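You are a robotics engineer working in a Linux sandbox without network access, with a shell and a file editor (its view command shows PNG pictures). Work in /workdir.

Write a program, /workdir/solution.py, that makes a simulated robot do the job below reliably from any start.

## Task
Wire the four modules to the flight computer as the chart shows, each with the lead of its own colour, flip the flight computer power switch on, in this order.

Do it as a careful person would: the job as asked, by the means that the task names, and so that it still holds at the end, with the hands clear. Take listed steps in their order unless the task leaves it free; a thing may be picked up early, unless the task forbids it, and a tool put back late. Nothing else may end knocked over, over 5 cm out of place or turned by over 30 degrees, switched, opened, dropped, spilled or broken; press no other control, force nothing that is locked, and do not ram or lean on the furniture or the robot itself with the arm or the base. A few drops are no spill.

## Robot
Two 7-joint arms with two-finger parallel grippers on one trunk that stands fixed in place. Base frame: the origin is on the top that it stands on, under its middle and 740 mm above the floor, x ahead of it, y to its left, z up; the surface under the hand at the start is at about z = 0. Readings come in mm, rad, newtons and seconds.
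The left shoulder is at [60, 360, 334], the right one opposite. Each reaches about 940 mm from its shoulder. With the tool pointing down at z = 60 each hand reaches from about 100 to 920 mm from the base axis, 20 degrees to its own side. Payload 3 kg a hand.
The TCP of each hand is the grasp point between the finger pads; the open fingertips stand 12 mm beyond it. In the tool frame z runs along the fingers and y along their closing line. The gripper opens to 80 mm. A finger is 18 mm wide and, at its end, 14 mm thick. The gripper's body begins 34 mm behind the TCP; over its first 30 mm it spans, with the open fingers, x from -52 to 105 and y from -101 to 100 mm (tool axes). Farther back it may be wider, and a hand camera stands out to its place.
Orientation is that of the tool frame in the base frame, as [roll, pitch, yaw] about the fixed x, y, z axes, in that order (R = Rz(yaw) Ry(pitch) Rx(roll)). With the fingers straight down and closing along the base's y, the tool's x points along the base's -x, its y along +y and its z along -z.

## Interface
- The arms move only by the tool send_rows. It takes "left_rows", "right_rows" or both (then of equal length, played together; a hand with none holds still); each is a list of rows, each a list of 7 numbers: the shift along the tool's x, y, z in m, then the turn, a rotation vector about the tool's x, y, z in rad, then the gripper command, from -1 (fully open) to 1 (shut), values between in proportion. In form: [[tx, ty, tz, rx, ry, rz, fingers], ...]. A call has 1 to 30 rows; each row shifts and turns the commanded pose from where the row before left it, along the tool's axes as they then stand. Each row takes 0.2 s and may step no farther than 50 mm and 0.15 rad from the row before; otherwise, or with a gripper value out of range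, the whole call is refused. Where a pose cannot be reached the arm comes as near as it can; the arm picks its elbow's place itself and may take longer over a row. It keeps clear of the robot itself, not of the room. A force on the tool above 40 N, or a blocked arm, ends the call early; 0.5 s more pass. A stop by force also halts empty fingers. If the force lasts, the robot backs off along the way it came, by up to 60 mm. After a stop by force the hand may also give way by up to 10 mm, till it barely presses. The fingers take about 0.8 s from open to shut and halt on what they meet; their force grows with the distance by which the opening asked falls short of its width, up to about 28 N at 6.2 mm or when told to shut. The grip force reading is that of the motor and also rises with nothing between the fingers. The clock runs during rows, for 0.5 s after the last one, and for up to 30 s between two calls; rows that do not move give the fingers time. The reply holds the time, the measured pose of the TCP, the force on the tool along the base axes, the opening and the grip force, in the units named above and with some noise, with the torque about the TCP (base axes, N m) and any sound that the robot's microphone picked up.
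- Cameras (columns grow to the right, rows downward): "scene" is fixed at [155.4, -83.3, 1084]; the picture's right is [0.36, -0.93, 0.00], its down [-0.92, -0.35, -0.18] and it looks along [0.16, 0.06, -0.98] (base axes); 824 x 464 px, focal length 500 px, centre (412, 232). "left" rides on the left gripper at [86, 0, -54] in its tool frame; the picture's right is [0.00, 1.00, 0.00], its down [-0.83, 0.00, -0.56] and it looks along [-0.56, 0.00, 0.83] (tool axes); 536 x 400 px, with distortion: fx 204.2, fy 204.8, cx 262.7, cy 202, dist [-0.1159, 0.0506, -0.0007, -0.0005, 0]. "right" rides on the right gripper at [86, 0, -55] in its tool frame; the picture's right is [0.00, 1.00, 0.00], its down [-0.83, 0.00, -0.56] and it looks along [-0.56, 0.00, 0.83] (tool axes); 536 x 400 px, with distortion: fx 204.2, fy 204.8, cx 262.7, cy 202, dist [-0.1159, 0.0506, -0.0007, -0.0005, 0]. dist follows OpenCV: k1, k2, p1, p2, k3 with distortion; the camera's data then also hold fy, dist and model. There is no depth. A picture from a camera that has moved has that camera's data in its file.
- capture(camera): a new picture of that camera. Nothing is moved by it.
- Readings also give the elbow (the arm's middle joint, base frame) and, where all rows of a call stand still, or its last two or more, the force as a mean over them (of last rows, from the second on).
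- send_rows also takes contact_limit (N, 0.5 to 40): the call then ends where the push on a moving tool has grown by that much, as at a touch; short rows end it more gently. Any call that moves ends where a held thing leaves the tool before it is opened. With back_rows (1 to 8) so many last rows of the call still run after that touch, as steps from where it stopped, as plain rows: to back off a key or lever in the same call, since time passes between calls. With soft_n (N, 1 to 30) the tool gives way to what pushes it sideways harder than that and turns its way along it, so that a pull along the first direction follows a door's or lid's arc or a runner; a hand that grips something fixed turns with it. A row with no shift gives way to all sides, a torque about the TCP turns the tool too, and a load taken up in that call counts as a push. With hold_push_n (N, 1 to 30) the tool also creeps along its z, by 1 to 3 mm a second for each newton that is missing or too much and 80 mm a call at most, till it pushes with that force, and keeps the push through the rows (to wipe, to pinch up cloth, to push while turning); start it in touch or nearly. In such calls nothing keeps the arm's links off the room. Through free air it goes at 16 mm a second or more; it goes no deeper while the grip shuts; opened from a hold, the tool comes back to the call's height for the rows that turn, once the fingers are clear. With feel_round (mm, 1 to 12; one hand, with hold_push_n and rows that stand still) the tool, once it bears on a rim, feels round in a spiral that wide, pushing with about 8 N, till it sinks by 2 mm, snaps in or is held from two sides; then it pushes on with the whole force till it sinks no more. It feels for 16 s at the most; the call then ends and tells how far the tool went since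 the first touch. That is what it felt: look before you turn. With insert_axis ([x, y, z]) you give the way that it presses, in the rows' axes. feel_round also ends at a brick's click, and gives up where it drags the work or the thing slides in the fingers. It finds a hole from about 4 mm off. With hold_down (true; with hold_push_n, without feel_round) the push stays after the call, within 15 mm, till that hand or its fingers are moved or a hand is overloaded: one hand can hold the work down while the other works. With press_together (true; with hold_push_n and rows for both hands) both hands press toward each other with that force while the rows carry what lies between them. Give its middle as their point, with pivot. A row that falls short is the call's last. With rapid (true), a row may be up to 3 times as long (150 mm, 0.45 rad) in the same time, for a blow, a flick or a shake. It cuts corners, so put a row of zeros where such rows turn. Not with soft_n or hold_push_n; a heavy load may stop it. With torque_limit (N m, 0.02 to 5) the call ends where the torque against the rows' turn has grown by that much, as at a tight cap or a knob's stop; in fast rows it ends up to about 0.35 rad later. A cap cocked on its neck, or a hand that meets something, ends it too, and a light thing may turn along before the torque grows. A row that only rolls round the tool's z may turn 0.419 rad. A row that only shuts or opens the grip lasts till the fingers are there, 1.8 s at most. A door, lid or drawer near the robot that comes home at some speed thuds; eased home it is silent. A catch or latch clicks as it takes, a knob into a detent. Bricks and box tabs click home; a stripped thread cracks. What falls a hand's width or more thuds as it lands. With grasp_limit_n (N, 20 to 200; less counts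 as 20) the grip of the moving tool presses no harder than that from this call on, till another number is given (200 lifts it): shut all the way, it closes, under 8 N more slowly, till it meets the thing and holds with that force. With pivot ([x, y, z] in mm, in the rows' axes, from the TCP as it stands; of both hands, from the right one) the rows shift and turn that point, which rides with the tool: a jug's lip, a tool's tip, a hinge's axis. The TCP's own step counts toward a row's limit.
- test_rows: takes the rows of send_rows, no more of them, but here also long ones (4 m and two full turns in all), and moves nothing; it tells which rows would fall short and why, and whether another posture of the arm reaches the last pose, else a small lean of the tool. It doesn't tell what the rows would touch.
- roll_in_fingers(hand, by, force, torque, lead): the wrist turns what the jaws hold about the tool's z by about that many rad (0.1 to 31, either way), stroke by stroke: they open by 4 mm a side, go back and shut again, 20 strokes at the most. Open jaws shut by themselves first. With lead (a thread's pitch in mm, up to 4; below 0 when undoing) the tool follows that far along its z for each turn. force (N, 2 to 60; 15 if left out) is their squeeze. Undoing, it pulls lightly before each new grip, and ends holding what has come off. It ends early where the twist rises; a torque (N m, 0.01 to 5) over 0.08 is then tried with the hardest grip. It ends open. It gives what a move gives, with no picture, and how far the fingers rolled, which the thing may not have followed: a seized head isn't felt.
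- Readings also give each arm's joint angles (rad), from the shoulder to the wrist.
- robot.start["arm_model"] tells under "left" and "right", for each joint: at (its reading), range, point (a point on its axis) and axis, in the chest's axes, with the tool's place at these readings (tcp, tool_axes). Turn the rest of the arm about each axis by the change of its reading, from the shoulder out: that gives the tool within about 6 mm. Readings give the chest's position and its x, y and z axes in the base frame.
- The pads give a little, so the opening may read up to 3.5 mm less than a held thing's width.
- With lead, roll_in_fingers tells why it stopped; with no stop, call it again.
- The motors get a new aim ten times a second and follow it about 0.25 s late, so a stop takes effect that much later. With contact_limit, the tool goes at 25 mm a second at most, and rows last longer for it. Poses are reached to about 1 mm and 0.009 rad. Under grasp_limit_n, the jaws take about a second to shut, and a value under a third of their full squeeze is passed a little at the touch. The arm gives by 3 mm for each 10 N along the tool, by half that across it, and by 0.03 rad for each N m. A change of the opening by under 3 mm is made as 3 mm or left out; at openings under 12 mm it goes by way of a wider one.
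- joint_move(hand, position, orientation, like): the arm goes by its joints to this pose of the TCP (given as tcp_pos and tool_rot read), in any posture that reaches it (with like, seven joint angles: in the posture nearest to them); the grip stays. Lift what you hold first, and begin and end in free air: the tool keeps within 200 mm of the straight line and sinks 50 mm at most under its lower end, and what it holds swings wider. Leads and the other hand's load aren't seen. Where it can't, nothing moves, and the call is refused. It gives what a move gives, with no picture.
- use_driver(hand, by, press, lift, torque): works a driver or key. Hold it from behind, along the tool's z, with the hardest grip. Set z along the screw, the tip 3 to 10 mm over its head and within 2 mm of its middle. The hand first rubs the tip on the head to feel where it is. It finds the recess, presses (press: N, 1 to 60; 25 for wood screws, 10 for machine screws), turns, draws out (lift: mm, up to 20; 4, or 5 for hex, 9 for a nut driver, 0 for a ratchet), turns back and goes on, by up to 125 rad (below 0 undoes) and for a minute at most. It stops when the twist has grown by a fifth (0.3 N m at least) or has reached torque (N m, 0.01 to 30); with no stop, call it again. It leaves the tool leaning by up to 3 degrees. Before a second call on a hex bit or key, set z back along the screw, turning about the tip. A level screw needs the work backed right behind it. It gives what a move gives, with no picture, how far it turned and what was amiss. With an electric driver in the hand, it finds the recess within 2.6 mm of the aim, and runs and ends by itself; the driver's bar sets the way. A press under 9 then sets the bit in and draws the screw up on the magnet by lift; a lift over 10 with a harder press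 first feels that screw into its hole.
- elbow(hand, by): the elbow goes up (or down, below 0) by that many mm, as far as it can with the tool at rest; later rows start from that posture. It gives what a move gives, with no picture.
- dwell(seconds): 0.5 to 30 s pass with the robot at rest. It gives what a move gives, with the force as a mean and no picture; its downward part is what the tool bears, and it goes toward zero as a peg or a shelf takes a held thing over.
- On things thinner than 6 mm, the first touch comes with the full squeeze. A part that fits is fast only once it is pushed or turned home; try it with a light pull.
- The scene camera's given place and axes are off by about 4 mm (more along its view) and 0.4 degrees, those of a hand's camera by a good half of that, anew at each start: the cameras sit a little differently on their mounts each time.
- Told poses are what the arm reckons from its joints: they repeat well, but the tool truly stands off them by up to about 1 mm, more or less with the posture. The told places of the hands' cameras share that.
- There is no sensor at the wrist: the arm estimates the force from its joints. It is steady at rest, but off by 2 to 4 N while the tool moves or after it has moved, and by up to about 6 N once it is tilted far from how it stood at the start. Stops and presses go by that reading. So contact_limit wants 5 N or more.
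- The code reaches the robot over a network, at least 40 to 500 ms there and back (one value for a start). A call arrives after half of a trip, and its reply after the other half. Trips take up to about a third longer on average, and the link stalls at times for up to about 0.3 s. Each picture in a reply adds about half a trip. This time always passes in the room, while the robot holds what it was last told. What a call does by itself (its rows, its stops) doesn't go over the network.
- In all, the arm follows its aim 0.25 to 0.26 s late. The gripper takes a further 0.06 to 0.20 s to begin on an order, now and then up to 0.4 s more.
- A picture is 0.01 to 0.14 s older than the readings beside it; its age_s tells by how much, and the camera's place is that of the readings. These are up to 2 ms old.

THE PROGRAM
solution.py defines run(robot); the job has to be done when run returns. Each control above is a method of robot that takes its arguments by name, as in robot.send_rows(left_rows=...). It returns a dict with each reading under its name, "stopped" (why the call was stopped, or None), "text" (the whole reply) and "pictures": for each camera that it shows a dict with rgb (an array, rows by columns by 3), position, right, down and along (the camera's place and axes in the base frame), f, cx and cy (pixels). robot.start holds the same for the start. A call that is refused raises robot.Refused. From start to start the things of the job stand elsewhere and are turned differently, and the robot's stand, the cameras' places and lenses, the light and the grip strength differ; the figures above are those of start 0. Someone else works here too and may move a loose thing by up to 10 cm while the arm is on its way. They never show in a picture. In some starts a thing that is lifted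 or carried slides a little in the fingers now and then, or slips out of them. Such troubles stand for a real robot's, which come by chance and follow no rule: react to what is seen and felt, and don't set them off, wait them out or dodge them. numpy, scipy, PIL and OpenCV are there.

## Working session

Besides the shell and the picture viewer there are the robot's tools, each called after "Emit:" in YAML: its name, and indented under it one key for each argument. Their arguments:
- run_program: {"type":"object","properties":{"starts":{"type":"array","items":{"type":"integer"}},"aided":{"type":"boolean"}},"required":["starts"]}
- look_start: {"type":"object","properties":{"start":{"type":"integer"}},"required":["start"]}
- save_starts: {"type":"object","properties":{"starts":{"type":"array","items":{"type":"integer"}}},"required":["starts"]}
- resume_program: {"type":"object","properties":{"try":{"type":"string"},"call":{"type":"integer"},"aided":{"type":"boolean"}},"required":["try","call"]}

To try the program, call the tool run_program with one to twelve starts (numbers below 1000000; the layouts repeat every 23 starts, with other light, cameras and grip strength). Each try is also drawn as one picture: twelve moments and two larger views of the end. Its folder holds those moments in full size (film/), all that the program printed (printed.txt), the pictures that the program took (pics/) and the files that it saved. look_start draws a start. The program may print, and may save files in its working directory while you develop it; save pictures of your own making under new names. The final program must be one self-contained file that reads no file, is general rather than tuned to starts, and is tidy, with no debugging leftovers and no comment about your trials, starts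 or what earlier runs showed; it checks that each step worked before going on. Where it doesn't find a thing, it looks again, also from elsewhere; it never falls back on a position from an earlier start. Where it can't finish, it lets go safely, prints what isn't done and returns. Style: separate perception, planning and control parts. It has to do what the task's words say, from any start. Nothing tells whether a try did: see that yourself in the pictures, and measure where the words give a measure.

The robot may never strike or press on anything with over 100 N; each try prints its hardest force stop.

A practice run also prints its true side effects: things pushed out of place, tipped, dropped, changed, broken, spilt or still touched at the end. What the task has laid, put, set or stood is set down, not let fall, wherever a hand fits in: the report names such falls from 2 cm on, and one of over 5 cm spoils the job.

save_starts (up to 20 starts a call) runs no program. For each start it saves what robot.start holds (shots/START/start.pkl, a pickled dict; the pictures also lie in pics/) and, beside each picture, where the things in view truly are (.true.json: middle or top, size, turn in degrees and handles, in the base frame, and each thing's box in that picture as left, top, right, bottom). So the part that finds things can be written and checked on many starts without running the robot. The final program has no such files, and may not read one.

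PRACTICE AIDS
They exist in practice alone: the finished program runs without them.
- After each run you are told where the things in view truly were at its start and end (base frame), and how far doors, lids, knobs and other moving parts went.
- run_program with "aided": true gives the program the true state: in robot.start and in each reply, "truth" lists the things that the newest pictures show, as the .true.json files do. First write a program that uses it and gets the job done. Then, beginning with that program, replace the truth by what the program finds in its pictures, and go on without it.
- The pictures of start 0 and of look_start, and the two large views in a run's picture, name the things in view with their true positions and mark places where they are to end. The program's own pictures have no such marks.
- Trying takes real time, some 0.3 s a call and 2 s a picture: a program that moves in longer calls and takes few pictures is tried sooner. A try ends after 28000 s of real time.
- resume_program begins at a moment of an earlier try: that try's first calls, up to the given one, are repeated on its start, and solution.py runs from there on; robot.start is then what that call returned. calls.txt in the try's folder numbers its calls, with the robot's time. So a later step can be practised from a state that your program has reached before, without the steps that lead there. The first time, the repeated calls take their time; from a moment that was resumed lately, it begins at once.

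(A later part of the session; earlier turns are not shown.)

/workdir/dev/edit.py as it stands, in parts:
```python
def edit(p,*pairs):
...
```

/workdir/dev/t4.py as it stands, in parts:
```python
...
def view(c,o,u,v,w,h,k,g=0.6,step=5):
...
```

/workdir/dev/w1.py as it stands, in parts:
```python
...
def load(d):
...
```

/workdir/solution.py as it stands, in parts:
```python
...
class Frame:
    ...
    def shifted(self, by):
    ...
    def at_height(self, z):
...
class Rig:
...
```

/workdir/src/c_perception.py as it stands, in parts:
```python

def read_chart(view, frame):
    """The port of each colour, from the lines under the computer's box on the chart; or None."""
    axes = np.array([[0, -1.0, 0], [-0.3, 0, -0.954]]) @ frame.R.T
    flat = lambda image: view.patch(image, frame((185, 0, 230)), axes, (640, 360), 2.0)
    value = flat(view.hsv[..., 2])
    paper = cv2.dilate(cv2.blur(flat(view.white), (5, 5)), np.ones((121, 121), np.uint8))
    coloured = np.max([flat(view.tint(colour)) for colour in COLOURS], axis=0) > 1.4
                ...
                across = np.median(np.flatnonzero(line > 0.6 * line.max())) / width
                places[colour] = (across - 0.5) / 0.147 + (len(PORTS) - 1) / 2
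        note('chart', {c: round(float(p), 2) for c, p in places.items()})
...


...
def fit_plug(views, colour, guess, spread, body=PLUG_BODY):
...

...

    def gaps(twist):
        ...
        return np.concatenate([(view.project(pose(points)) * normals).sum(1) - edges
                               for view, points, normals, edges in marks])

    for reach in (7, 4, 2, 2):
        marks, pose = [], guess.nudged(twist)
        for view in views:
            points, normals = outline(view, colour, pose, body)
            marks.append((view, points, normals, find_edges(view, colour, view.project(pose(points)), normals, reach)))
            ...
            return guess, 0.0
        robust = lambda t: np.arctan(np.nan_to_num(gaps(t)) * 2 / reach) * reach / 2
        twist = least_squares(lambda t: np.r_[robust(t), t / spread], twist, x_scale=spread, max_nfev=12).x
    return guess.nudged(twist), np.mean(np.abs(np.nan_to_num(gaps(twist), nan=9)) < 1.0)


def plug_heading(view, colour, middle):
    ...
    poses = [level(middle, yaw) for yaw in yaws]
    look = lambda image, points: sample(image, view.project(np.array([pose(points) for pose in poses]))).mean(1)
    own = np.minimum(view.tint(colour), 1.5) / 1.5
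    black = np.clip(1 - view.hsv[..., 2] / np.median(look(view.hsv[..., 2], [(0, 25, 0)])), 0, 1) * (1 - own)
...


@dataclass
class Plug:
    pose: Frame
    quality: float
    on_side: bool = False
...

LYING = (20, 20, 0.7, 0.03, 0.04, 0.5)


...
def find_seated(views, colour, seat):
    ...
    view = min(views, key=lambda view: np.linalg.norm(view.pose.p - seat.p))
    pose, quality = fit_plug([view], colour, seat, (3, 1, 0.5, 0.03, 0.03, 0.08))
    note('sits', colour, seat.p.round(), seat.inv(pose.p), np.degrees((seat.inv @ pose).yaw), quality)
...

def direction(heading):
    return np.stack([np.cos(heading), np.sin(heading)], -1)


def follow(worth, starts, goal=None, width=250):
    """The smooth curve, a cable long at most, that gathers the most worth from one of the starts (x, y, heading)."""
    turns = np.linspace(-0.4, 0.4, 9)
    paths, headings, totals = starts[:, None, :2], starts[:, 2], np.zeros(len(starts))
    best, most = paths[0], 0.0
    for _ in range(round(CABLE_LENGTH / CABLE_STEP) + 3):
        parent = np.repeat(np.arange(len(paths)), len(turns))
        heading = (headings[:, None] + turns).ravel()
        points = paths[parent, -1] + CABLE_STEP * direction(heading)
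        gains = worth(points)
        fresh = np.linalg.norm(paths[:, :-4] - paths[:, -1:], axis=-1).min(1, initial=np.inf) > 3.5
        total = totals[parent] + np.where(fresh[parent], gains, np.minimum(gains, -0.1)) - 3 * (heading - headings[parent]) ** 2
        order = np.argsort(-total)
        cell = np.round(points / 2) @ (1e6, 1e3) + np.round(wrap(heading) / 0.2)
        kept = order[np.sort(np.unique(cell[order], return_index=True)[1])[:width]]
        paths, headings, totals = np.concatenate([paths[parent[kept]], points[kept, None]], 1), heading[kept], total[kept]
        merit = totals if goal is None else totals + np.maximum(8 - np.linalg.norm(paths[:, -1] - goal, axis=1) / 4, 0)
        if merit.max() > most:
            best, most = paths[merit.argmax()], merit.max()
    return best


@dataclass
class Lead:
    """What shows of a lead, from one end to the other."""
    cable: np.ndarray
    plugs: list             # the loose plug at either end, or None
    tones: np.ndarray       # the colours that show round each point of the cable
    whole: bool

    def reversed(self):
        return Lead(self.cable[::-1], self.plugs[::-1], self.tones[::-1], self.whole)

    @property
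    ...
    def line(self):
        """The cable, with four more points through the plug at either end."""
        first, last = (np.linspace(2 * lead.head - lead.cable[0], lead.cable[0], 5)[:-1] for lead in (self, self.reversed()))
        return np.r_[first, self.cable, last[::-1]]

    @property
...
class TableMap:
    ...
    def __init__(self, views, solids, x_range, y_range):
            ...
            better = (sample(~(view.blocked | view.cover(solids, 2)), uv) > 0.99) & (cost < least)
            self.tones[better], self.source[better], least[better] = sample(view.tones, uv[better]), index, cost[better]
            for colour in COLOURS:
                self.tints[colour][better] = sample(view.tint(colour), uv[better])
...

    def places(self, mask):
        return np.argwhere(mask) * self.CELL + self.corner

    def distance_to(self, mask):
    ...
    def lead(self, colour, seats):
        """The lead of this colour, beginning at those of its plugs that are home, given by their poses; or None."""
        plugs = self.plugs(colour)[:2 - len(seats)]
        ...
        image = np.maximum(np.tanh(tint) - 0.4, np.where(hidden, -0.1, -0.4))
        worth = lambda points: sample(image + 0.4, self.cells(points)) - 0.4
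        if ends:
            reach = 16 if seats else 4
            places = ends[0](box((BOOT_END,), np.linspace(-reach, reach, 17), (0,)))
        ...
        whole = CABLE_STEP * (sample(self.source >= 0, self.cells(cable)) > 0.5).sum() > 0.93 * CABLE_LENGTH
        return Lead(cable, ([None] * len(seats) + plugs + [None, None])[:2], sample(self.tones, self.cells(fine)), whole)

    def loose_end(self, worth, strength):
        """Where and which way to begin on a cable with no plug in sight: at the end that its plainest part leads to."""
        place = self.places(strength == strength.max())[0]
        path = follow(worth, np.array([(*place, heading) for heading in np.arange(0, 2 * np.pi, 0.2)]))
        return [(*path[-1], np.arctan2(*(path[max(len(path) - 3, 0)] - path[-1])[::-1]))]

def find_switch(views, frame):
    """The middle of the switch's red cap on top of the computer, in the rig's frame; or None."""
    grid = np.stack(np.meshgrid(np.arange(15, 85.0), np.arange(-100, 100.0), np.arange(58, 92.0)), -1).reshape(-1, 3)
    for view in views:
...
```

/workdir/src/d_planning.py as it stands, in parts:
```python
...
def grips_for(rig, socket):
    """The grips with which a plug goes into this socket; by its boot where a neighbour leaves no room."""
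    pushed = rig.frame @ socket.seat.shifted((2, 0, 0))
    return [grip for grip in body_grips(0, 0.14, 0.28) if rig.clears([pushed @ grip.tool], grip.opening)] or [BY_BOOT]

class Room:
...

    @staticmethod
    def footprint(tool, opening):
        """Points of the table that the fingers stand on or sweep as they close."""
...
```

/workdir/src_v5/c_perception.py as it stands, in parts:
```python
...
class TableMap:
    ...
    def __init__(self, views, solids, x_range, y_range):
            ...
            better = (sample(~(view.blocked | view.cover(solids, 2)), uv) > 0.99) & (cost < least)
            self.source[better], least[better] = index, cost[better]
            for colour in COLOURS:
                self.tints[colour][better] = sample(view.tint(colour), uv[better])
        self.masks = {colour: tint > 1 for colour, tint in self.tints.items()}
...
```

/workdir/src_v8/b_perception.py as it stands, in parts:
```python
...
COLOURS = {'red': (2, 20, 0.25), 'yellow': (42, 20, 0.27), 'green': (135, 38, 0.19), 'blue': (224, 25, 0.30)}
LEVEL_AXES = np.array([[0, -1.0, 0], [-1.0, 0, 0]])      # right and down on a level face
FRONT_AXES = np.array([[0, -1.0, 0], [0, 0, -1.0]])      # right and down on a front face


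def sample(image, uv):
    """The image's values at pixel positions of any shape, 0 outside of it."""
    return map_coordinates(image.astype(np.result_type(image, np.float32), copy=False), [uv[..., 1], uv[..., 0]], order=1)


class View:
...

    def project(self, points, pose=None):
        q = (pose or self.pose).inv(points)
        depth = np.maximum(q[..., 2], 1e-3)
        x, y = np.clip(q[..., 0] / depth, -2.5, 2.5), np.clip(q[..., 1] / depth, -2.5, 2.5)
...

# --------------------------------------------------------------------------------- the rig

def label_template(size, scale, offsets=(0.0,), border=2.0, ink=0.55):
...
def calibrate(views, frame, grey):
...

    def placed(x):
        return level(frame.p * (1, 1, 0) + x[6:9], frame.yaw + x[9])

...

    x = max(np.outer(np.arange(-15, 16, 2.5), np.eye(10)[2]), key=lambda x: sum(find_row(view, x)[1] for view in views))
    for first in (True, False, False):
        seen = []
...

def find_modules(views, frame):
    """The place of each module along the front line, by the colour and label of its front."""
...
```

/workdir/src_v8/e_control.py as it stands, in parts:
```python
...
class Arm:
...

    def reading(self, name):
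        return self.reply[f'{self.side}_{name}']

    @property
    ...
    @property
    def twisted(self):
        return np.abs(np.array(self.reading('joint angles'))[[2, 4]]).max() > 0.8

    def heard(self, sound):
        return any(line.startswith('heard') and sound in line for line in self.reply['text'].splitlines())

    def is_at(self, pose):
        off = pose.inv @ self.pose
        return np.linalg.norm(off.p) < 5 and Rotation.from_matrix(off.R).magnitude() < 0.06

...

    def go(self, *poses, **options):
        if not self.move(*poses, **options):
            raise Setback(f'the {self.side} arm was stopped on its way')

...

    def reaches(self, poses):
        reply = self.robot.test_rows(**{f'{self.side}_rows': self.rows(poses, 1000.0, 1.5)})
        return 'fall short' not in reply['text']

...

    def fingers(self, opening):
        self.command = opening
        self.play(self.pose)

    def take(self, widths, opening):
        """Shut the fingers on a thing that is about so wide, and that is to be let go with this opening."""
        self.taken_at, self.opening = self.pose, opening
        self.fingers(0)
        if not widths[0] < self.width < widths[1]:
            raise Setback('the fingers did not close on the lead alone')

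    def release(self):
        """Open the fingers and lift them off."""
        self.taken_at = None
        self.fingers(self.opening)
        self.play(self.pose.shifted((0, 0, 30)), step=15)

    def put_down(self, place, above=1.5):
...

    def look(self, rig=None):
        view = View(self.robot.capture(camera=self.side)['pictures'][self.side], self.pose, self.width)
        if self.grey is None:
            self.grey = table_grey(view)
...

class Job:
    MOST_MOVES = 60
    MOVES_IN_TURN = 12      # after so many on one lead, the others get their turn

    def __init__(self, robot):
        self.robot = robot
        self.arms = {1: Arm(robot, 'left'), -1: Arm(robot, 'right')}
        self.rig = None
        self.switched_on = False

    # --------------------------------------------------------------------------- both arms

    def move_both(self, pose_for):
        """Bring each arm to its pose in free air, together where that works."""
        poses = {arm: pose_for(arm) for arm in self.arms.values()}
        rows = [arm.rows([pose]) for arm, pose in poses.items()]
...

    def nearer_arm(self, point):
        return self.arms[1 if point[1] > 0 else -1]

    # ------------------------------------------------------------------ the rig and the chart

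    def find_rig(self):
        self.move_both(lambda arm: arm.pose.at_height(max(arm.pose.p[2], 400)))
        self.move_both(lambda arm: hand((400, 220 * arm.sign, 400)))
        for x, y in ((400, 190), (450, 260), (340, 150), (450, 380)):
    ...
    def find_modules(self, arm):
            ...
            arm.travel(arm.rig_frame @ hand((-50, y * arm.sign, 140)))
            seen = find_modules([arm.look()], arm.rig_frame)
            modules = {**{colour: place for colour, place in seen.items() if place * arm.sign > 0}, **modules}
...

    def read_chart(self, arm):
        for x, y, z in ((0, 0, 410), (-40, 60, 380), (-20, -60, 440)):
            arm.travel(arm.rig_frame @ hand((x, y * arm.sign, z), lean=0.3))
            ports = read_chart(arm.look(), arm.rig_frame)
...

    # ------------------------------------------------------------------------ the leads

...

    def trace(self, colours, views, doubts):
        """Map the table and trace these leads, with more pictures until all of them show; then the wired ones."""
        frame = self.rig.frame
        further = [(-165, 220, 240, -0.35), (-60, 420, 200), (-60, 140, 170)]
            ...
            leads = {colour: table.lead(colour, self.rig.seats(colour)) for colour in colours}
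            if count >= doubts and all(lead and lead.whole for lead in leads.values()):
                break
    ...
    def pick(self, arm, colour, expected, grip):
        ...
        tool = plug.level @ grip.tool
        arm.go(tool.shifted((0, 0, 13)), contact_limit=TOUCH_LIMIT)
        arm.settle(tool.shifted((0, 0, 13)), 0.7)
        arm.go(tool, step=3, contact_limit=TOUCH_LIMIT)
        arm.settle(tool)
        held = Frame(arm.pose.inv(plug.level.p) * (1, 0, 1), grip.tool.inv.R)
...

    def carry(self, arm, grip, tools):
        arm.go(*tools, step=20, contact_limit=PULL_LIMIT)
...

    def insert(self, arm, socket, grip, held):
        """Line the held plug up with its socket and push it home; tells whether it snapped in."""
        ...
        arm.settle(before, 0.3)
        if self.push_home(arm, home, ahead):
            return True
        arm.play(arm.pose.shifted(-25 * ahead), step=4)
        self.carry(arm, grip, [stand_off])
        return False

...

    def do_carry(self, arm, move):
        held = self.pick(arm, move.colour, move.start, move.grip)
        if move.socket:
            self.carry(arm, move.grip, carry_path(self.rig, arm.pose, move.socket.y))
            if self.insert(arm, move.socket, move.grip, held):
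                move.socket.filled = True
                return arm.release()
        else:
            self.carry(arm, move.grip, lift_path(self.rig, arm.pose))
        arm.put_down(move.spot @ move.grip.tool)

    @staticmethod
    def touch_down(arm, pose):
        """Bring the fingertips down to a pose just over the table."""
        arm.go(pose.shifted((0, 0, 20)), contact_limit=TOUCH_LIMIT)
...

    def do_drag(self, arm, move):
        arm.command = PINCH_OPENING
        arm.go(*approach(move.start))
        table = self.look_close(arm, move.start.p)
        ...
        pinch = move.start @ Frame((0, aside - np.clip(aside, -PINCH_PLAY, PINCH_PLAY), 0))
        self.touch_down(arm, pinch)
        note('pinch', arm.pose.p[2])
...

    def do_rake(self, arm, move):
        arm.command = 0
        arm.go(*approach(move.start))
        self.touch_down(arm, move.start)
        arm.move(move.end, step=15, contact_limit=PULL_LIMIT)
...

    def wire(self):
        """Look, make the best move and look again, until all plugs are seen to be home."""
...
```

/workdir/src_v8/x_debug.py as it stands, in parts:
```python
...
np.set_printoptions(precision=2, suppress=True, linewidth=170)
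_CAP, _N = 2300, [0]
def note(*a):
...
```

```bash
cd /workdir; cat src/c_perception.py >> src/b_perception.py; rm src/c_perception.py; cat > /tmp/e.py <<'E'
exec(open('/workdir/dev/edit.py').read())
edit('b_perception.py',
("""    return map_coordinates(image.astype(np.result_type(image, np.float32), copy=False), [uv[..., 1], uv[..., 0]], order=1)
""","""    values = image.astype(np.result_type(image, np.float32), copy=False)
    return map_coordinates(values, [uv[..., 1], uv[..., 0]], order=1)
"""),
("""    def project(self, points, pose=None):
""","""    def project(self, points, pose=None):
        \"\"\"The pixel positions of points of the room, seen from the camera's pose or from another.\"\"\"
"""),
("""    def placed(x):
        return level(""","""    # x holds the twist of the camera on its mount, then the shift and the turn of the computer.
    def placed(x):
        return level("""),
("""    x = max(np.outer(np.arange(-15, 16, 2.5), np.eye(10)[2]), key=lambda x: sum(find_row(view, x)[1] for view in views))
""","""    along_view = np.outer(np.arange(-15, 16, 2.5), np.eye(10)[2])
    x = max(along_view, key=lambda x: sum(find_row(view, x)[1] for view in views))
"""),
(("def find_modules(","def read_chart"),'''def find_modules(view, frame):
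    """The place along the front line of each module in view, by the colour and the label of its front."""
    axes = FRONT_AXES @ frame.R.T
    reach, found = 500, {}
    for colour in COLOURS:
        front = view.patch(view.tint(colour) > 1, frame((0, 0, 16)), axes, (2 * reach, 24), 1.0).mean(0)
        filled = np.convolve(front, np.ones(61) / 61, 'same')
        y = reach - np.mean(np.flatnonzero(filled > 0.95 * filled.max())) if filled.max() > 0.6 else 0
        if abs(y) > COMPUTER[:, 1].max():
            place = find_label(view, frame((0, y, MODULE_LABEL_Z)), axes, MODULE_LABEL_SIZE, (25, 7), colour)
            if place is not None:
                found[colour] = frame.inv(place)[1]
                note('module', colour, frame.inv(place))
    return found


'''),
("""    flat = lambda image: view.patch(image, frame((185, 0, 230)), axes, (640, 360), 2.0)
    value = flat(view.hsv[..., 2])
""","""
    def flat(image):
        return view.patch(image, frame(CHART_MIDDLE), axes, (640, 360), 2.0)

    value = flat(view.hsv[..., 2])
"""),
("""    axes = np.array([[0, -1.0, 0], [-0.3, 0, -0.954]]) @ frame.R.T
""","""    axes = CHART_AXES @ frame.R.T
"""),
("(across - 0.5) / 0.147 +","(across - 0.5) / CHART_PITCH +"),
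(("LEVEL_AXES = ","\n\ndef sample"),"""LEVEL_AXES = np.array([[0, -1.0, 0], [-1.0, 0, 0]])         # right and down on a level face
FRONT_AXES = np.array([[0, -1.0, 0], [0, 0, -1.0]])         # right and down on a front face
CHART_AXES = np.array([[0, -1.0, 0], [-0.3, 0, -0.954]])    # right and down on the chart, which leans back
"""),
("""                               for view, points, normals, edges in marks])

    for reach in""","""                               for view, points, normals, edges in marks])

    def misses(twist):
        return np.r_[np.arctan(np.nan_to_num(gaps(twist)) * 2 / reach) * reach / 2, twist / spread]

    for reach in"""),
("""        robust = lambda t: np.arctan(np.nan_to_num(gaps(t)) * 2 / reach) * reach / 2
        twist = least_squares(lambda t: np.r_[robust(t), t / spread], twist, x_scale=spread, max_nfev=12).x
""","""        twist = least_squares(misses, twist, x_scale=spread, max_nfev=12).x
"""),
("""    look = lambda image, points: sample(image, view.project(np.array([pose(points) for pose in poses]))).mean(1)
""","""
    def look(image, points):
        return sample(image, view.project(np.array([pose(points) for pose in poses]))).mean(1)

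"""),
("""class Plug:
""","""class Plug:
    \"\"\"A loose plug as it was seen; its quality is the share of its outline that fits.\"\"\"
"""),
("""LYING = (20, 20, 0.7, 0.03, 0.04, 0.5)
""","""# How far a plug's pose may be from the guess, as a twist: on the table, and in a socket.
LYING = (20, 20, 0.7, 0.03, 0.04, 0.5)
SEATED = (3, 1, 0.5, 0.03, 0.03, 0.08)
"""),
("seat, (3, 1, 0.5, 0.03, 0.03, 0.08))","seat, SEATED)"),
("""def direction(heading):
    return np.stack([np.cos(heading), np.sin(heading)], -1)


""",""),
(("def follow(","@dataclass\nclass Lead"),'''def follow(worth, starts, goal=None, width=250):
    """The smooth curve, a cable long at most, that gathers the most worth from one of the starts (x, y, heading).

    It is a beam search that keeps so many curves at each step; one that ends near the goal is preferred."""
    turns = np.linspace(-0.4, 0.4, 9)
    paths, headings, totals = starts[:, None, :2], starts[:, 2], np.zeros(len(starts))
    best, most = paths[0], 0.0
    for _ in range(round(CABLE_LENGTH / CABLE_STEP) + 3):
        parent = np.repeat(np.arange(len(paths)), len(turns))
        angles = (headings[:, None] + turns).ravel()
        points = paths[parent, -1] + CABLE_STEP * direction(angles)
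        gains = worth(points)
        fresh = np.linalg.norm(paths[:, :-4] - paths[:, -1:], axis=-1).min(1, initial=np.inf) > 3.5
        gains = np.where(fresh[parent], gains, np.minimum(gains, -0.1))
        total = totals[parent] + gains - 3 * (angles - headings[parent]) ** 2
        order = np.argsort(-total)
        cell = np.round(points / 2) @ (1e6, 1e3) + np.round(wrap(angles) / 0.2)
        kept = order[np.sort(np.unique(cell[order], return_index=True)[1])[:width]]
        paths = np.concatenate([paths[parent[kept]], points[kept, None]], 1)
        headings, totals = angles[kept], total[kept]
        bonus = 0 if goal is None else np.maximum(8 - np.linalg.norm(paths[:, -1] - goal, axis=1) / 4, 0)
        merit = totals + bonus
        if merit.max() > most:
            best, most = paths[merit.argmax()], merit.max()
    return best


'''),
("""    def reversed(self):
""","""    def reversed(self):
        \"\"\"The same lead, from its other end.\"\"\"
"""),
("""        first, last = (np.linspace(2 * lead.head - lead.cable[0], lead.cable[0], 5)[:-1] for lead in (self, self.reversed()))
""","""        first, last = (np.linspace(2 * lead.head - lead.cable[0], lead.cable[0], 5)[:-1]
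                       for lead in (self, self.reversed()))
"""),
("""            self.tones[better], self.source[better], least[better] = sample(view.tones, uv[better]), index, cost[better]
""","""            self.source[better], least[better] = index, cost[better]
            self.tones[better] = sample(view.tones, uv[better])
"""),
("""    def places(self, mask):
""","""    def places(self, mask):
        \"\"\"The points of the table under the mask.\"\"\"
"""),
("""        worth = lambda points: sample(image + 0.4, self.cells(points)) - 0.4
        if ends:
""","""
        def worth(points):
            return sample(image + 0.4, self.cells(points)) - 0.4

        if ends:
"""),
("""beginning at those of its plugs that are home, given by their poses; or None.""","""beginning at the poses of those of its plugs that are home; or None."""),
("""        return Lead(cable, ([None] * len(seats) + plugs + [None, None])[:2], sample(self.tones, self.cells(fine)), whole)
""","""        plugs = ([None] * len(seats) + plugs + [None, None])[:2]
        return Lead(cable, plugs, sample(self.tones, self.cells(fine)), whole)
"""),
("""no plug in sight: at the end that""","""no plug in sight: the end that"""),
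("np.array([(*place, heading) for heading in np.arange(0, 2 * np.pi, 0.2)])","np.array([(*place, angle) for angle in np.arange(0, 2 * np.pi, 0.2)])"),
("""def find_switch(views, frame):
    \"\"\"The middle of the switch's red cap on top of the computer, in the rig's frame; or None.\"\"\"
""","""# ------------------------------------------------------------------------------- the switch

def find_switch(views, frame):
    \"\"\"The middle of the switch's cap in the rig's frame, or None: what is red in all views, over the computer.\"\"\"
"""),
("# --------------------------------------------------------------------------------- the rig\n","# -------------------------------------------------------------------- the rig and the chart\n"),
)
s=open('/workdir/src/a_geometry.py').read()
s=s.rstrip('\n')+"""
CHART_MIDDLE = (185, 0, 230)        # about where the chart's diagram stands
CHART_PITCH = 0.147                 # from port to port on it, in widths of the computer's box
"""
open('/workdir/src/a_geometry.py','w').write(s)
E
python3 /tmp/e.py; grep -n KNOTS src/b_perception.py; awk 'length>120 && !/note\(/{print FILENAME": "FNR": "$0}' src/[a-e]*.py
```

```text
358:KNOTS, HALF_KNOTS = 21, 11      # how many points stand for a lead in planning, and for half of it
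420:        return np.transpose([np.interp(np.linspace(0, way[-1], KNOTS), way, values) for values in line.T])
src/e_control.py: 266:                    if socket.filled and (last or find_seated(views, socket.colour, self.rig.frame @ socket.seat) is None)]
src/e_control.py: 466:             for pose in (hand((20, 0, height), -0.5), hand((20, -140, height), 0.5), hand((50, -70, height), lean=-0.3)):
src/e_control.py: 498:         print('Done: all leads are wired and the power is on.' if self.switched_on else 'Not done: the power is not on.')
```

```bash
cd /workdir; cat > /tmp/e.py <<'E'
exec(open('/workdir/dev/edit.py').read())
edit('d_planning.py',
("""    pushed = rig.frame @ socket.seat.shifted((2, 0, 0))
""","""    rig = replace(rig, sockets=[replace(s, filled=s.filled and s is not socket) for s in rig.sockets])
    pushed = rig.frame @ socket.seat.shifted((2, 0, 0))
"""))
edit('e_control.py',
("""    def reading(self, name):
""","""    def reading(self, name):
        \"\"\"One of this arm's readings in its last reply.\"\"\"
"""),
("""    def twisted(self):
""","""    def twisted(self):
        \"\"\"Has the arm wound itself far from its upright posture?\"\"\"
"""),
("""    def heard(self, sound):
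""","""    def heard(self, sound):
        \"\"\"Did the microphone pick this up during the last call?\"\"\"
"""),
("""    def is_at(self, pose):
""","""    def is_at(self, pose):
        \"\"\"Is the hand about at this pose?\"\"\"
"""),
("""    def go(self, *poses, **options):
""","""    def go(self, *poses, **options):
        \"\"\"The same, for a way that has to be free.\"\"\"
"""),
("""    def reaches(self, poses):
""","""    def reaches(self, poses):
        \"\"\"Could the arm go through these poses from where it is?\"\"\"
"""),
("""    def fingers(self, opening):
        self.command = opening
        self.play(self.pose)
""","""    def fingers(self, opening):
        \"\"\"Open or shut the fingers, with the hand at rest.\"\"\"
        self.command = opening
        self.play(self.pose)

    def straddle(self, tool, above):
        \"\"\"Line the open fingers up so far above a plug, and slide them down past its sides.\"\"\"
        self.go(tool.shifted((0, 0, above)), contact_limit=TOUCH_LIMIT)
        self.settle(tool.shifted((0, 0, above)), 0.7)
        self.go(tool, step=3, contact_limit=TOUCH_LIMIT)

    def touch_down(self, tool):
        \"\"\"Bring the fingertips down to a pose just over the table.\"\"\"
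        self.go(tool.shifted((0, 0, 20)), contact_limit=TOUCH_LIMIT)
        self.go(tool.shifted((0, 0, 3)), step=4, contact_limit=TOUCH_LIMIT)
        self.settle(tool)
"""),
("""    def release(self):
""","""    def carry(self, poses, grip):
        \"\"\"Take the held plug through these poses, without pulling hard on its cable.\"\"\"
        self.go(*poses, step=20, contact_limit=PULL_LIMIT)
        if not grip.widths[0] < self.width < grip.widths[1]:
            raise Setback('the plug slipped from the fingers')

    def push_home(self, home, ahead):
        \"\"\"Push the held plug ahead until it snaps in; tells whether it did.

        If a straight push fails, feel for the mouth; then rock the plug, which may have tipped in the fingers.\"\"\"
        axis = (home.R.T @ ahead).tolist()
        self.play(home.shifted(8 * ahead), step=2, contact_limit=PUSH_LIMIT)
        note('push', self.heard('snap'), (self.pose.p - home.p).round(1))
        if not self.heard('snap'):
            self.play(*[self.pose] * 10, hold_push_n=PUSH_LIMIT, feel_round=4, insert_axis=axis)
            note('feel', self.heard('snap'), (self.pose.p - home.p).round(1))
        up = 1 if self.pose.p[2] < home.p[2] else -1
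        for rise in (3 * up, 6 * up, -3 * up, -6 * up):
            if not self.heard('snap'):
                goal = home.shifted((self.pose.p - home.p) @ ahead * ahead + (0, 0, rise))
                self.play(goal, goal, goal, step=1, hold_push_n=20, insert_axis=axis)
                note('rock', self.heard('snap'), (self.pose.p - home.p).round(1))
        return self.heard('snap')

    def release(self):
"""),
("""    def look(self, rig=None):
""","""    def look(self, rig=None):
        \"\"\"A new view by this hand's camera.\"\"\"
"""),
(("class Job:","    # ------"),'''class Job:
    """The steps of the job, and what is known of it so far."""
    MOST_MOVES = 80
    MOVES_IN_TURN = 12      # after so many on one lead, the others get their turn

    def __init__(self, robot):
        self.robot = robot
        self.arms = {1: Arm(robot, 'left'), -1: Arm(robot, 'right')}
        self.rig = None
        self.done = []                              # the moves that were begun
        self.turns = dict.fromkeys(COLOURS, 0)      # how many were each lead's own
        self.setbacks = 0                           # since the last move that went through
        self.switched_on = False

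'''),
("""    def nearer_arm(self, point):
""","""    def nearer_arm(self, point):
        \"\"\"The arm on this point's side.\"\"\"
"""),
("""    def find_rig(self):
""","""    def find_rig(self):
        \"\"\"Find the computer and the modules, and read which port each is to be wired to.\"\"\"
"""),
("find_modules([arm.look()], arm.rig_frame)","find_modules(arm.look(), arm.rig_frame)"),
("""    def read_chart(self, arm):
""","""    def read_chart(self, arm):
        \"\"\"The port of each colour, from the first place where this arm can read the chart; or None.\"\"\"
"""),
(("    # ------------------------------------------------------------------------ the leads","    def trace("),'''    # ------------------------------------------------------------- the plugs that are in

    def check_sockets(self, views):
        """See whether each plug that was put in is still home: from close by where in doubt, and once all are in."""
        rig = self.rig
        doubted = [socket for socket in rig.sockets if socket.filled
                   and (not rig.unwired() or find_seated(views, socket.colour, rig.frame @ socket.seat) is None)]
        if not doubted:
            return
        for arm in self.arms.values():
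            self.park()
            for socket in sorted(doubted, key=lambda socket: -arm.sign * socket.y):
                if self.nearer_arm(rig.frame(socket.seat.p)) is arm:
                    self.check_socket(arm, socket)
        self.park()

    def check_socket(self, arm, socket):
        """Look at a plug from close by, and push it home again if its cable has pulled it askew or back."""
        off = self.look_at_seat(arm, socket)
        if off is not None and (off.p[0] < -0.8 or np.linalg.norm(off.p) > 2.4 or abs(off.yaw) > 0.07):
            self.straighten(arm, socket, level(off.p * (1, 1, 0), off.yaw))
            off = self.look_at_seat(arm, socket)
        socket.filled = off is not None and np.linalg.norm(off.p) < 2.5

    def look_at_seat(self, arm, socket):
        """The pose of the plug in this socket, relative to where it should sit; or None."""
        seat, arm.command = arm.rig_frame @ socket.seat, FULL_OPENING
        for pose in (hand((-5, 0, 120), lean=-0.3), hand((-20, 0, 85))):
            arm.travel(seat @ pose)
            off = find_seated([arm.look(self.rig)], socket.colour, seat)
            if off is not None:
                return off
        return None

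    def straighten(self, arm, socket, off):
        """Grip a plug that sits so far off its seat, turn it square and push it home."""
        grip, seat = grips_for(self.rig, socket)[0], arm.rig_frame @ socket.seat
        tool, arm.command, arm.opening = seat @ off @ grip.tool, grip.opening, grip.opening
        with suppress(Setback):
            arm.go(tool.shifted((0, 0, 50)))
            arm.straddle(tool, 16)
            arm.fingers(0)
            arm.play(seat @ grip.tool, seat @ Frame((6, 0, 0)) @ grip.tool, step=2, contact_limit=PUSH_LIMIT)
            note('straighten', socket.name, grip.back, arm.width, (seat @ grip.tool).inv(arm.pose.p))
            arm.play(seat @ grip.tool)
        arm.release()

    # ------------------------------------------------------------------- the loose leads

'''),
("""    def trace(self, colours, views, doubts):
        \"\"\"Map the table and trace these leads, with more pictures until all of them show; then the wired ones.\"\"\"
""","""    def trace(self, colours, views):
        \"\"\"Map the table and trace these leads, then the wired ones.

        More pictures are taken until all of them show whole, and after setbacks.\"\"\"
"""),
("if count >= doubts and","if count >= self.setbacks // 2 and"),
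("""        arm.go(tool.shifted((0, 0, 13)), contact_limit=TOUCH_LIMIT)
        arm.settle(tool.shifted((0, 0, 13)), 0.7)
        arm.go(tool, step=3, contact_limit=TOUCH_LIMIT)
""","""        arm.straddle(tool, 13)
"""),
(("    def carry(self, arm, grip, tools):","    def insert("),""),
("""        if self.push_home(arm, home, ahead):
""","""        if arm.push_home(home, ahead):
"""),
("        self.carry(arm, grip, [stand_off])\n","        arm.carry([stand_off], grip)\n"),
(("    @staticmethod\n    def push_home","    def do_drag("),'''    def do_carry(self, arm, move):
        """Take a plug and put it in; or set it down, where it has no socket or does not go in."""
        held = self.pick(arm, move.colour, move.start, move.grip)
        if move.socket:
            arm.carry(carry_path(self.rig, arm.pose, move.socket.y), move.grip)
            move.socket.filled = self.insert(arm, move.socket, move.grip, held)
        else:
            arm.carry(lift_path(self.rig, arm.pose), move.grip)
        if move.socket and move.socket.filled:
            arm.release()
        else:
            arm.put_down(move.spot @ move.grip.tool)

'''),
("""    def do_drag(self, arm, move):
""","""    def do_drag(self, arm, move):
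        \"\"\"Look at the cable from close by, pinch it and draw it along as far as it follows lightly.\"\"\"
"""),
("self.touch_down(arm, pinch)","arm.touch_down(pinch)"),
("self.touch_down(arm, move.start)","arm.touch_down(move.start)"),
("""    def do_rake(self, arm, move):
""","""    def do_rake(self, arm, move):
        \"\"\"Sweep a cable out from the rig with the shut fingers.\"\"\"
"""),
(("    def wire(self):",None),'''    def choose_move(self, views):
        """The best move that an arm can reach, as the leads lie now."""
        colours = sorted(self.rig.unwired(), key=lambda colour: self.turns[colour] // self.MOVES_IN_TURN)
        self.turns[colours[0]] += 1
        table, leads, wired = self.trace(colours, views)
        self.park()
        for move in plan_moves(table, self.rig, leads, wired, self.done)[:30]:
            if self.arms[move.sign].reaches(move.tools):
                self.turns[colours[0]] -= move.colour != colours[0]
                return move
        raise Setback(f'the {colours[0]} lead is out of reach')

    def wire(self):
        """Look, make the best move and look again, until all plugs are seen to be home."""
        actions = {Carry: self.do_carry, Drag: self.do_drag, Rake: self.do_rake}
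        for _ in range(self.MOST_MOVES):
            try:
                views = self.look_down(self.rig.frame, -55, 200)
                self.check_sockets(views)
                if not self.rig.unwired():
                    return
                move = self.choose_move(views)
                note('MOVE', move.colour, self.arms[move.sign].side, round(move.cost), move.start.p[:2].round(), round(np.degrees(move.start.yaw)), *((move.socket.name if move.socket else move.spot.p[:2].round(), move.grip.back, move.grip.lean) if isinstance(move, Carry) else ('drag' if type(move) is Drag else 'RAKE', move.end.p[:2].round())))
                self.done.append(move)
                actions[type(move)](self.arms[move.sign], move)
                self.setbacks = 0
            except (Setback, self.robot.Refused) as reason:
                note('SETBACK', reason)
                print(f'Looking again, as {reason}.')
                self.setbacks += 1
            self.park()
        raise Setback('the leads could not all be wired')

    # ----------------------------------------------------------------------- the switch

    def find_switch(self, arm):
        """The middle of the switch's cap in the rig's frame, from three sides."""
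        arm.command = FULL_OPENING
        for z in (175, 210):
            views = []
            for pose in (hand((20, 0, z), -0.5), hand((20, -140, z), 0.5), hand((50, -70, z), lean=-0.3)):
                arm.travel(arm.rig_frame @ pose)
                views.append(arm.look())
            cap = find_switch(views, arm.rig_frame)
            note('switch', cap)
            if cap is not None:
                return cap
        raise Setback('the power switch was not found')

    def switch_on(self):
        """Tip the lever over with the shut fingers, and see that it stays there."""
        self.park()
        arm = self.nearer_arm(self.rig.frame(COMPUTER_TOP[1].mean(0)))
        cap = self.find_switch(arm)
        for farther in (0, 2, 4):
            if cap[0] < SWITCH_PIVOT_X:
                arm.command = 0
                start = arm.rig_frame @ hand(cap + (-24, 0, 7))
                arm.go(start.at_height(140), start.at_height(105))
                arm.go(start, step=8, contact_limit=TOUCH_LIMIT)
                arm.play(start.shifted(arm.rig_frame.R[:, 0] * (25 + farther)), step=3, contact_limit=20)
                note('pushed', arm.rig_frame.inv(arm.pose.p), arm.heard('click'))
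                arm.move(start, start.at_height(150))
                cap = self.find_switch(arm)
        self.switched_on = cap[0] > SWITCH_PIVOT_X

    def report(self):
        """Print what is not done."""
        if self.rig is None:
            print('Not done: no lead is wired.')
        else:
            for socket in self.rig.sockets:
                if not socket.filled:
                    print(f'Not done: the {socket.colour} lead is not in {socket.name}.')
        print('Done: all is wired and the power is on.' if self.switched_on else 'Not done: the power is not on.')


def run(robot):
    """Do the job.  Whatever stops it, the hands set down what they hold and come clear."""
    job = Job(robot)
    try:
        job.find_rig()
        job.wire()
        job.switch_on()
    except Exception as reason:
        note('CRASH', traceback.format_exc())
        print(f'Stopped: {reason}.')
    job.park()
    job.report()
'''),
)
E
python3 /tmp/e.py; sed -i 's/^_CAP, _N = 2300/_CAP, _N = 3200/' src/x_debug.py; cat > build.sh <<'E'
#!/bin/sh
# build.sh: with logging;  build.sh final: without
cd /workdir
if [ "$1" = final ]; then cat src/[a-w]_*.py | grep -vE '(^ *|: )note\(' > solution.py; else cat src/[a-x]_*.py > solution.py; fi
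python3 -c "import solution"
E
./build.sh final; grep -n "note\|traceback" solution.py; awk 'length>120{print FNR": "$0}' solution.py; wc -l solution.py; ./build.sh; python3 dev/sim2.py 026_start99:91 026_start122:87; python3 dev/sim.py 3 7 -s 1
```

```text
1851 solution.py
026_start99:91: 17 rs gs bs~ bD rs gs gs r+ r+ b+ b+ ys~ y+~ y+ g+~ gD g+ 32s
026_start122:87: 17 rs gs(CLASP:b)~ gs bs~ bD rs~ gs gs r+ r+ b+ b+ ys~ y+ y+ g+~ g+ 33s
moves 34 max 17 {'UNDER:': 0, 'UNDER!': 0, 'CLASP': 1, '~': 9, 'D ': 3, 'NONE': 0}
3: 18 yD gD gs rs bs bD ys r+ r+ b+ b+ g+ gs gs g+ ys~ y+ y+ 33s
7: 18 gs ys rs bD~ bs bs ys gs ys r+ rs r+ b+ b+ y+ y+ g+~ g+ 34s
 moves 36 max 18 {'UNDER:': 0, 'UNDER!': 0, 'CLASP': 0, '~': 3, 'D ': 3, 'NONE': 0}
```

```bash
cd /workdir; cat > dev/replay.py <<'E'
import os; os.environ['OMP_NUM_THREADS']=os.environ['OPENBLAS_NUM_THREADS']='1'
import sys,pickle,cv2,numpy as np,importlib.util,tempfile
d=sys.argv[1]; R=[]
f=open(f'/workdir/runs/{d}/rec.pkl','rb')
while True:
    try: R.append(pickle.load(f))
    except EOFError: break
class Diverged(BaseException): pass
class Bot:
    class Refused(Exception): pass
    start=R[0][2]; n=0
    def __getattr__(s,name):
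        def call(**kw):
            s.n+=1
            if s.n>=len(R): raise Diverged('past the end')
            nm,k,r=R[s.n]
            same=nm==name and k.keys()==kw.keys() and all(k[a]==kw[a] if isinstance(k[a],str) else np.shape(k[a])==np.shape(kw[a]) and np.allclose(k[a],kw[a],atol=2e-4) for a in k)
            if not same: raise Diverged(f'call {s.n}/{len(R)} {name} {list(kw)} vs {nm} {list(k)}')
            if 'refused' in r: raise s.Refused(r['refused'])
            r=dict(r); r['pictures']={c:{a:(cv2.imdecode(v,1) if a=='rgb' else v) for a,v in p.items()} for c,p in (r.get('pictures') or {}).items()}
            return r
        return call
spec=importlib.util.spec_from_file_location('solution','/workdir/solution.py'); m=importlib.util.module_from_spec(spec); sys.modules['solution']=m; spec.loader.exec_module(m)
os.chdir(tempfile.mkdtemp()); b=Bot()
try: m.run(b); print(d,'same to the end',b.n,len(R)-1)
except Diverged as e: print(d,e)
E
./build.sh final; (python3 dev/replay.py 026_start71; python3 dev/replay.py 026_start61;python3 dev/replay.py 026_start69) > /tmp/r1 2>&1 & (python3 dev/replay.py 026_start106; python3 dev/replay.py 026_start72; python3 dev/replay.py 026_start63) > /tmp/r2 2>&1; wait; cat /tmp/r1 /tmp/r2
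```

```text
Done: all is wired and the power is on.
026_start71 same to the end 484 484
Looking again, as the right arm was stopped on its way.
Done: all is wired and the power is on.
026_start61 same to the end 527 527
Looking again, as the plug does not lie free where it was seen.
Done: all is wired and the power is on.
026_start69 same to the end 523 523
Done: all is wired and the power is on.
026_start106 same to the end 482 482
Looking again, as the plug does not lie free where it was seen.
Looking again, as the plug does not lie free where it was seen.
Looking again, as the plug does not lie free where it was seen.
Done: all is wired and the power is on.
026_start72 same to the end 673 673
Done: all is wired and the power is on.
026_start63 same to the end 573 573
```

```bash
cd /workdir; ./build.sh; rm -rf src_v8; cp -r src src_v8
```

```text
(no output)
```

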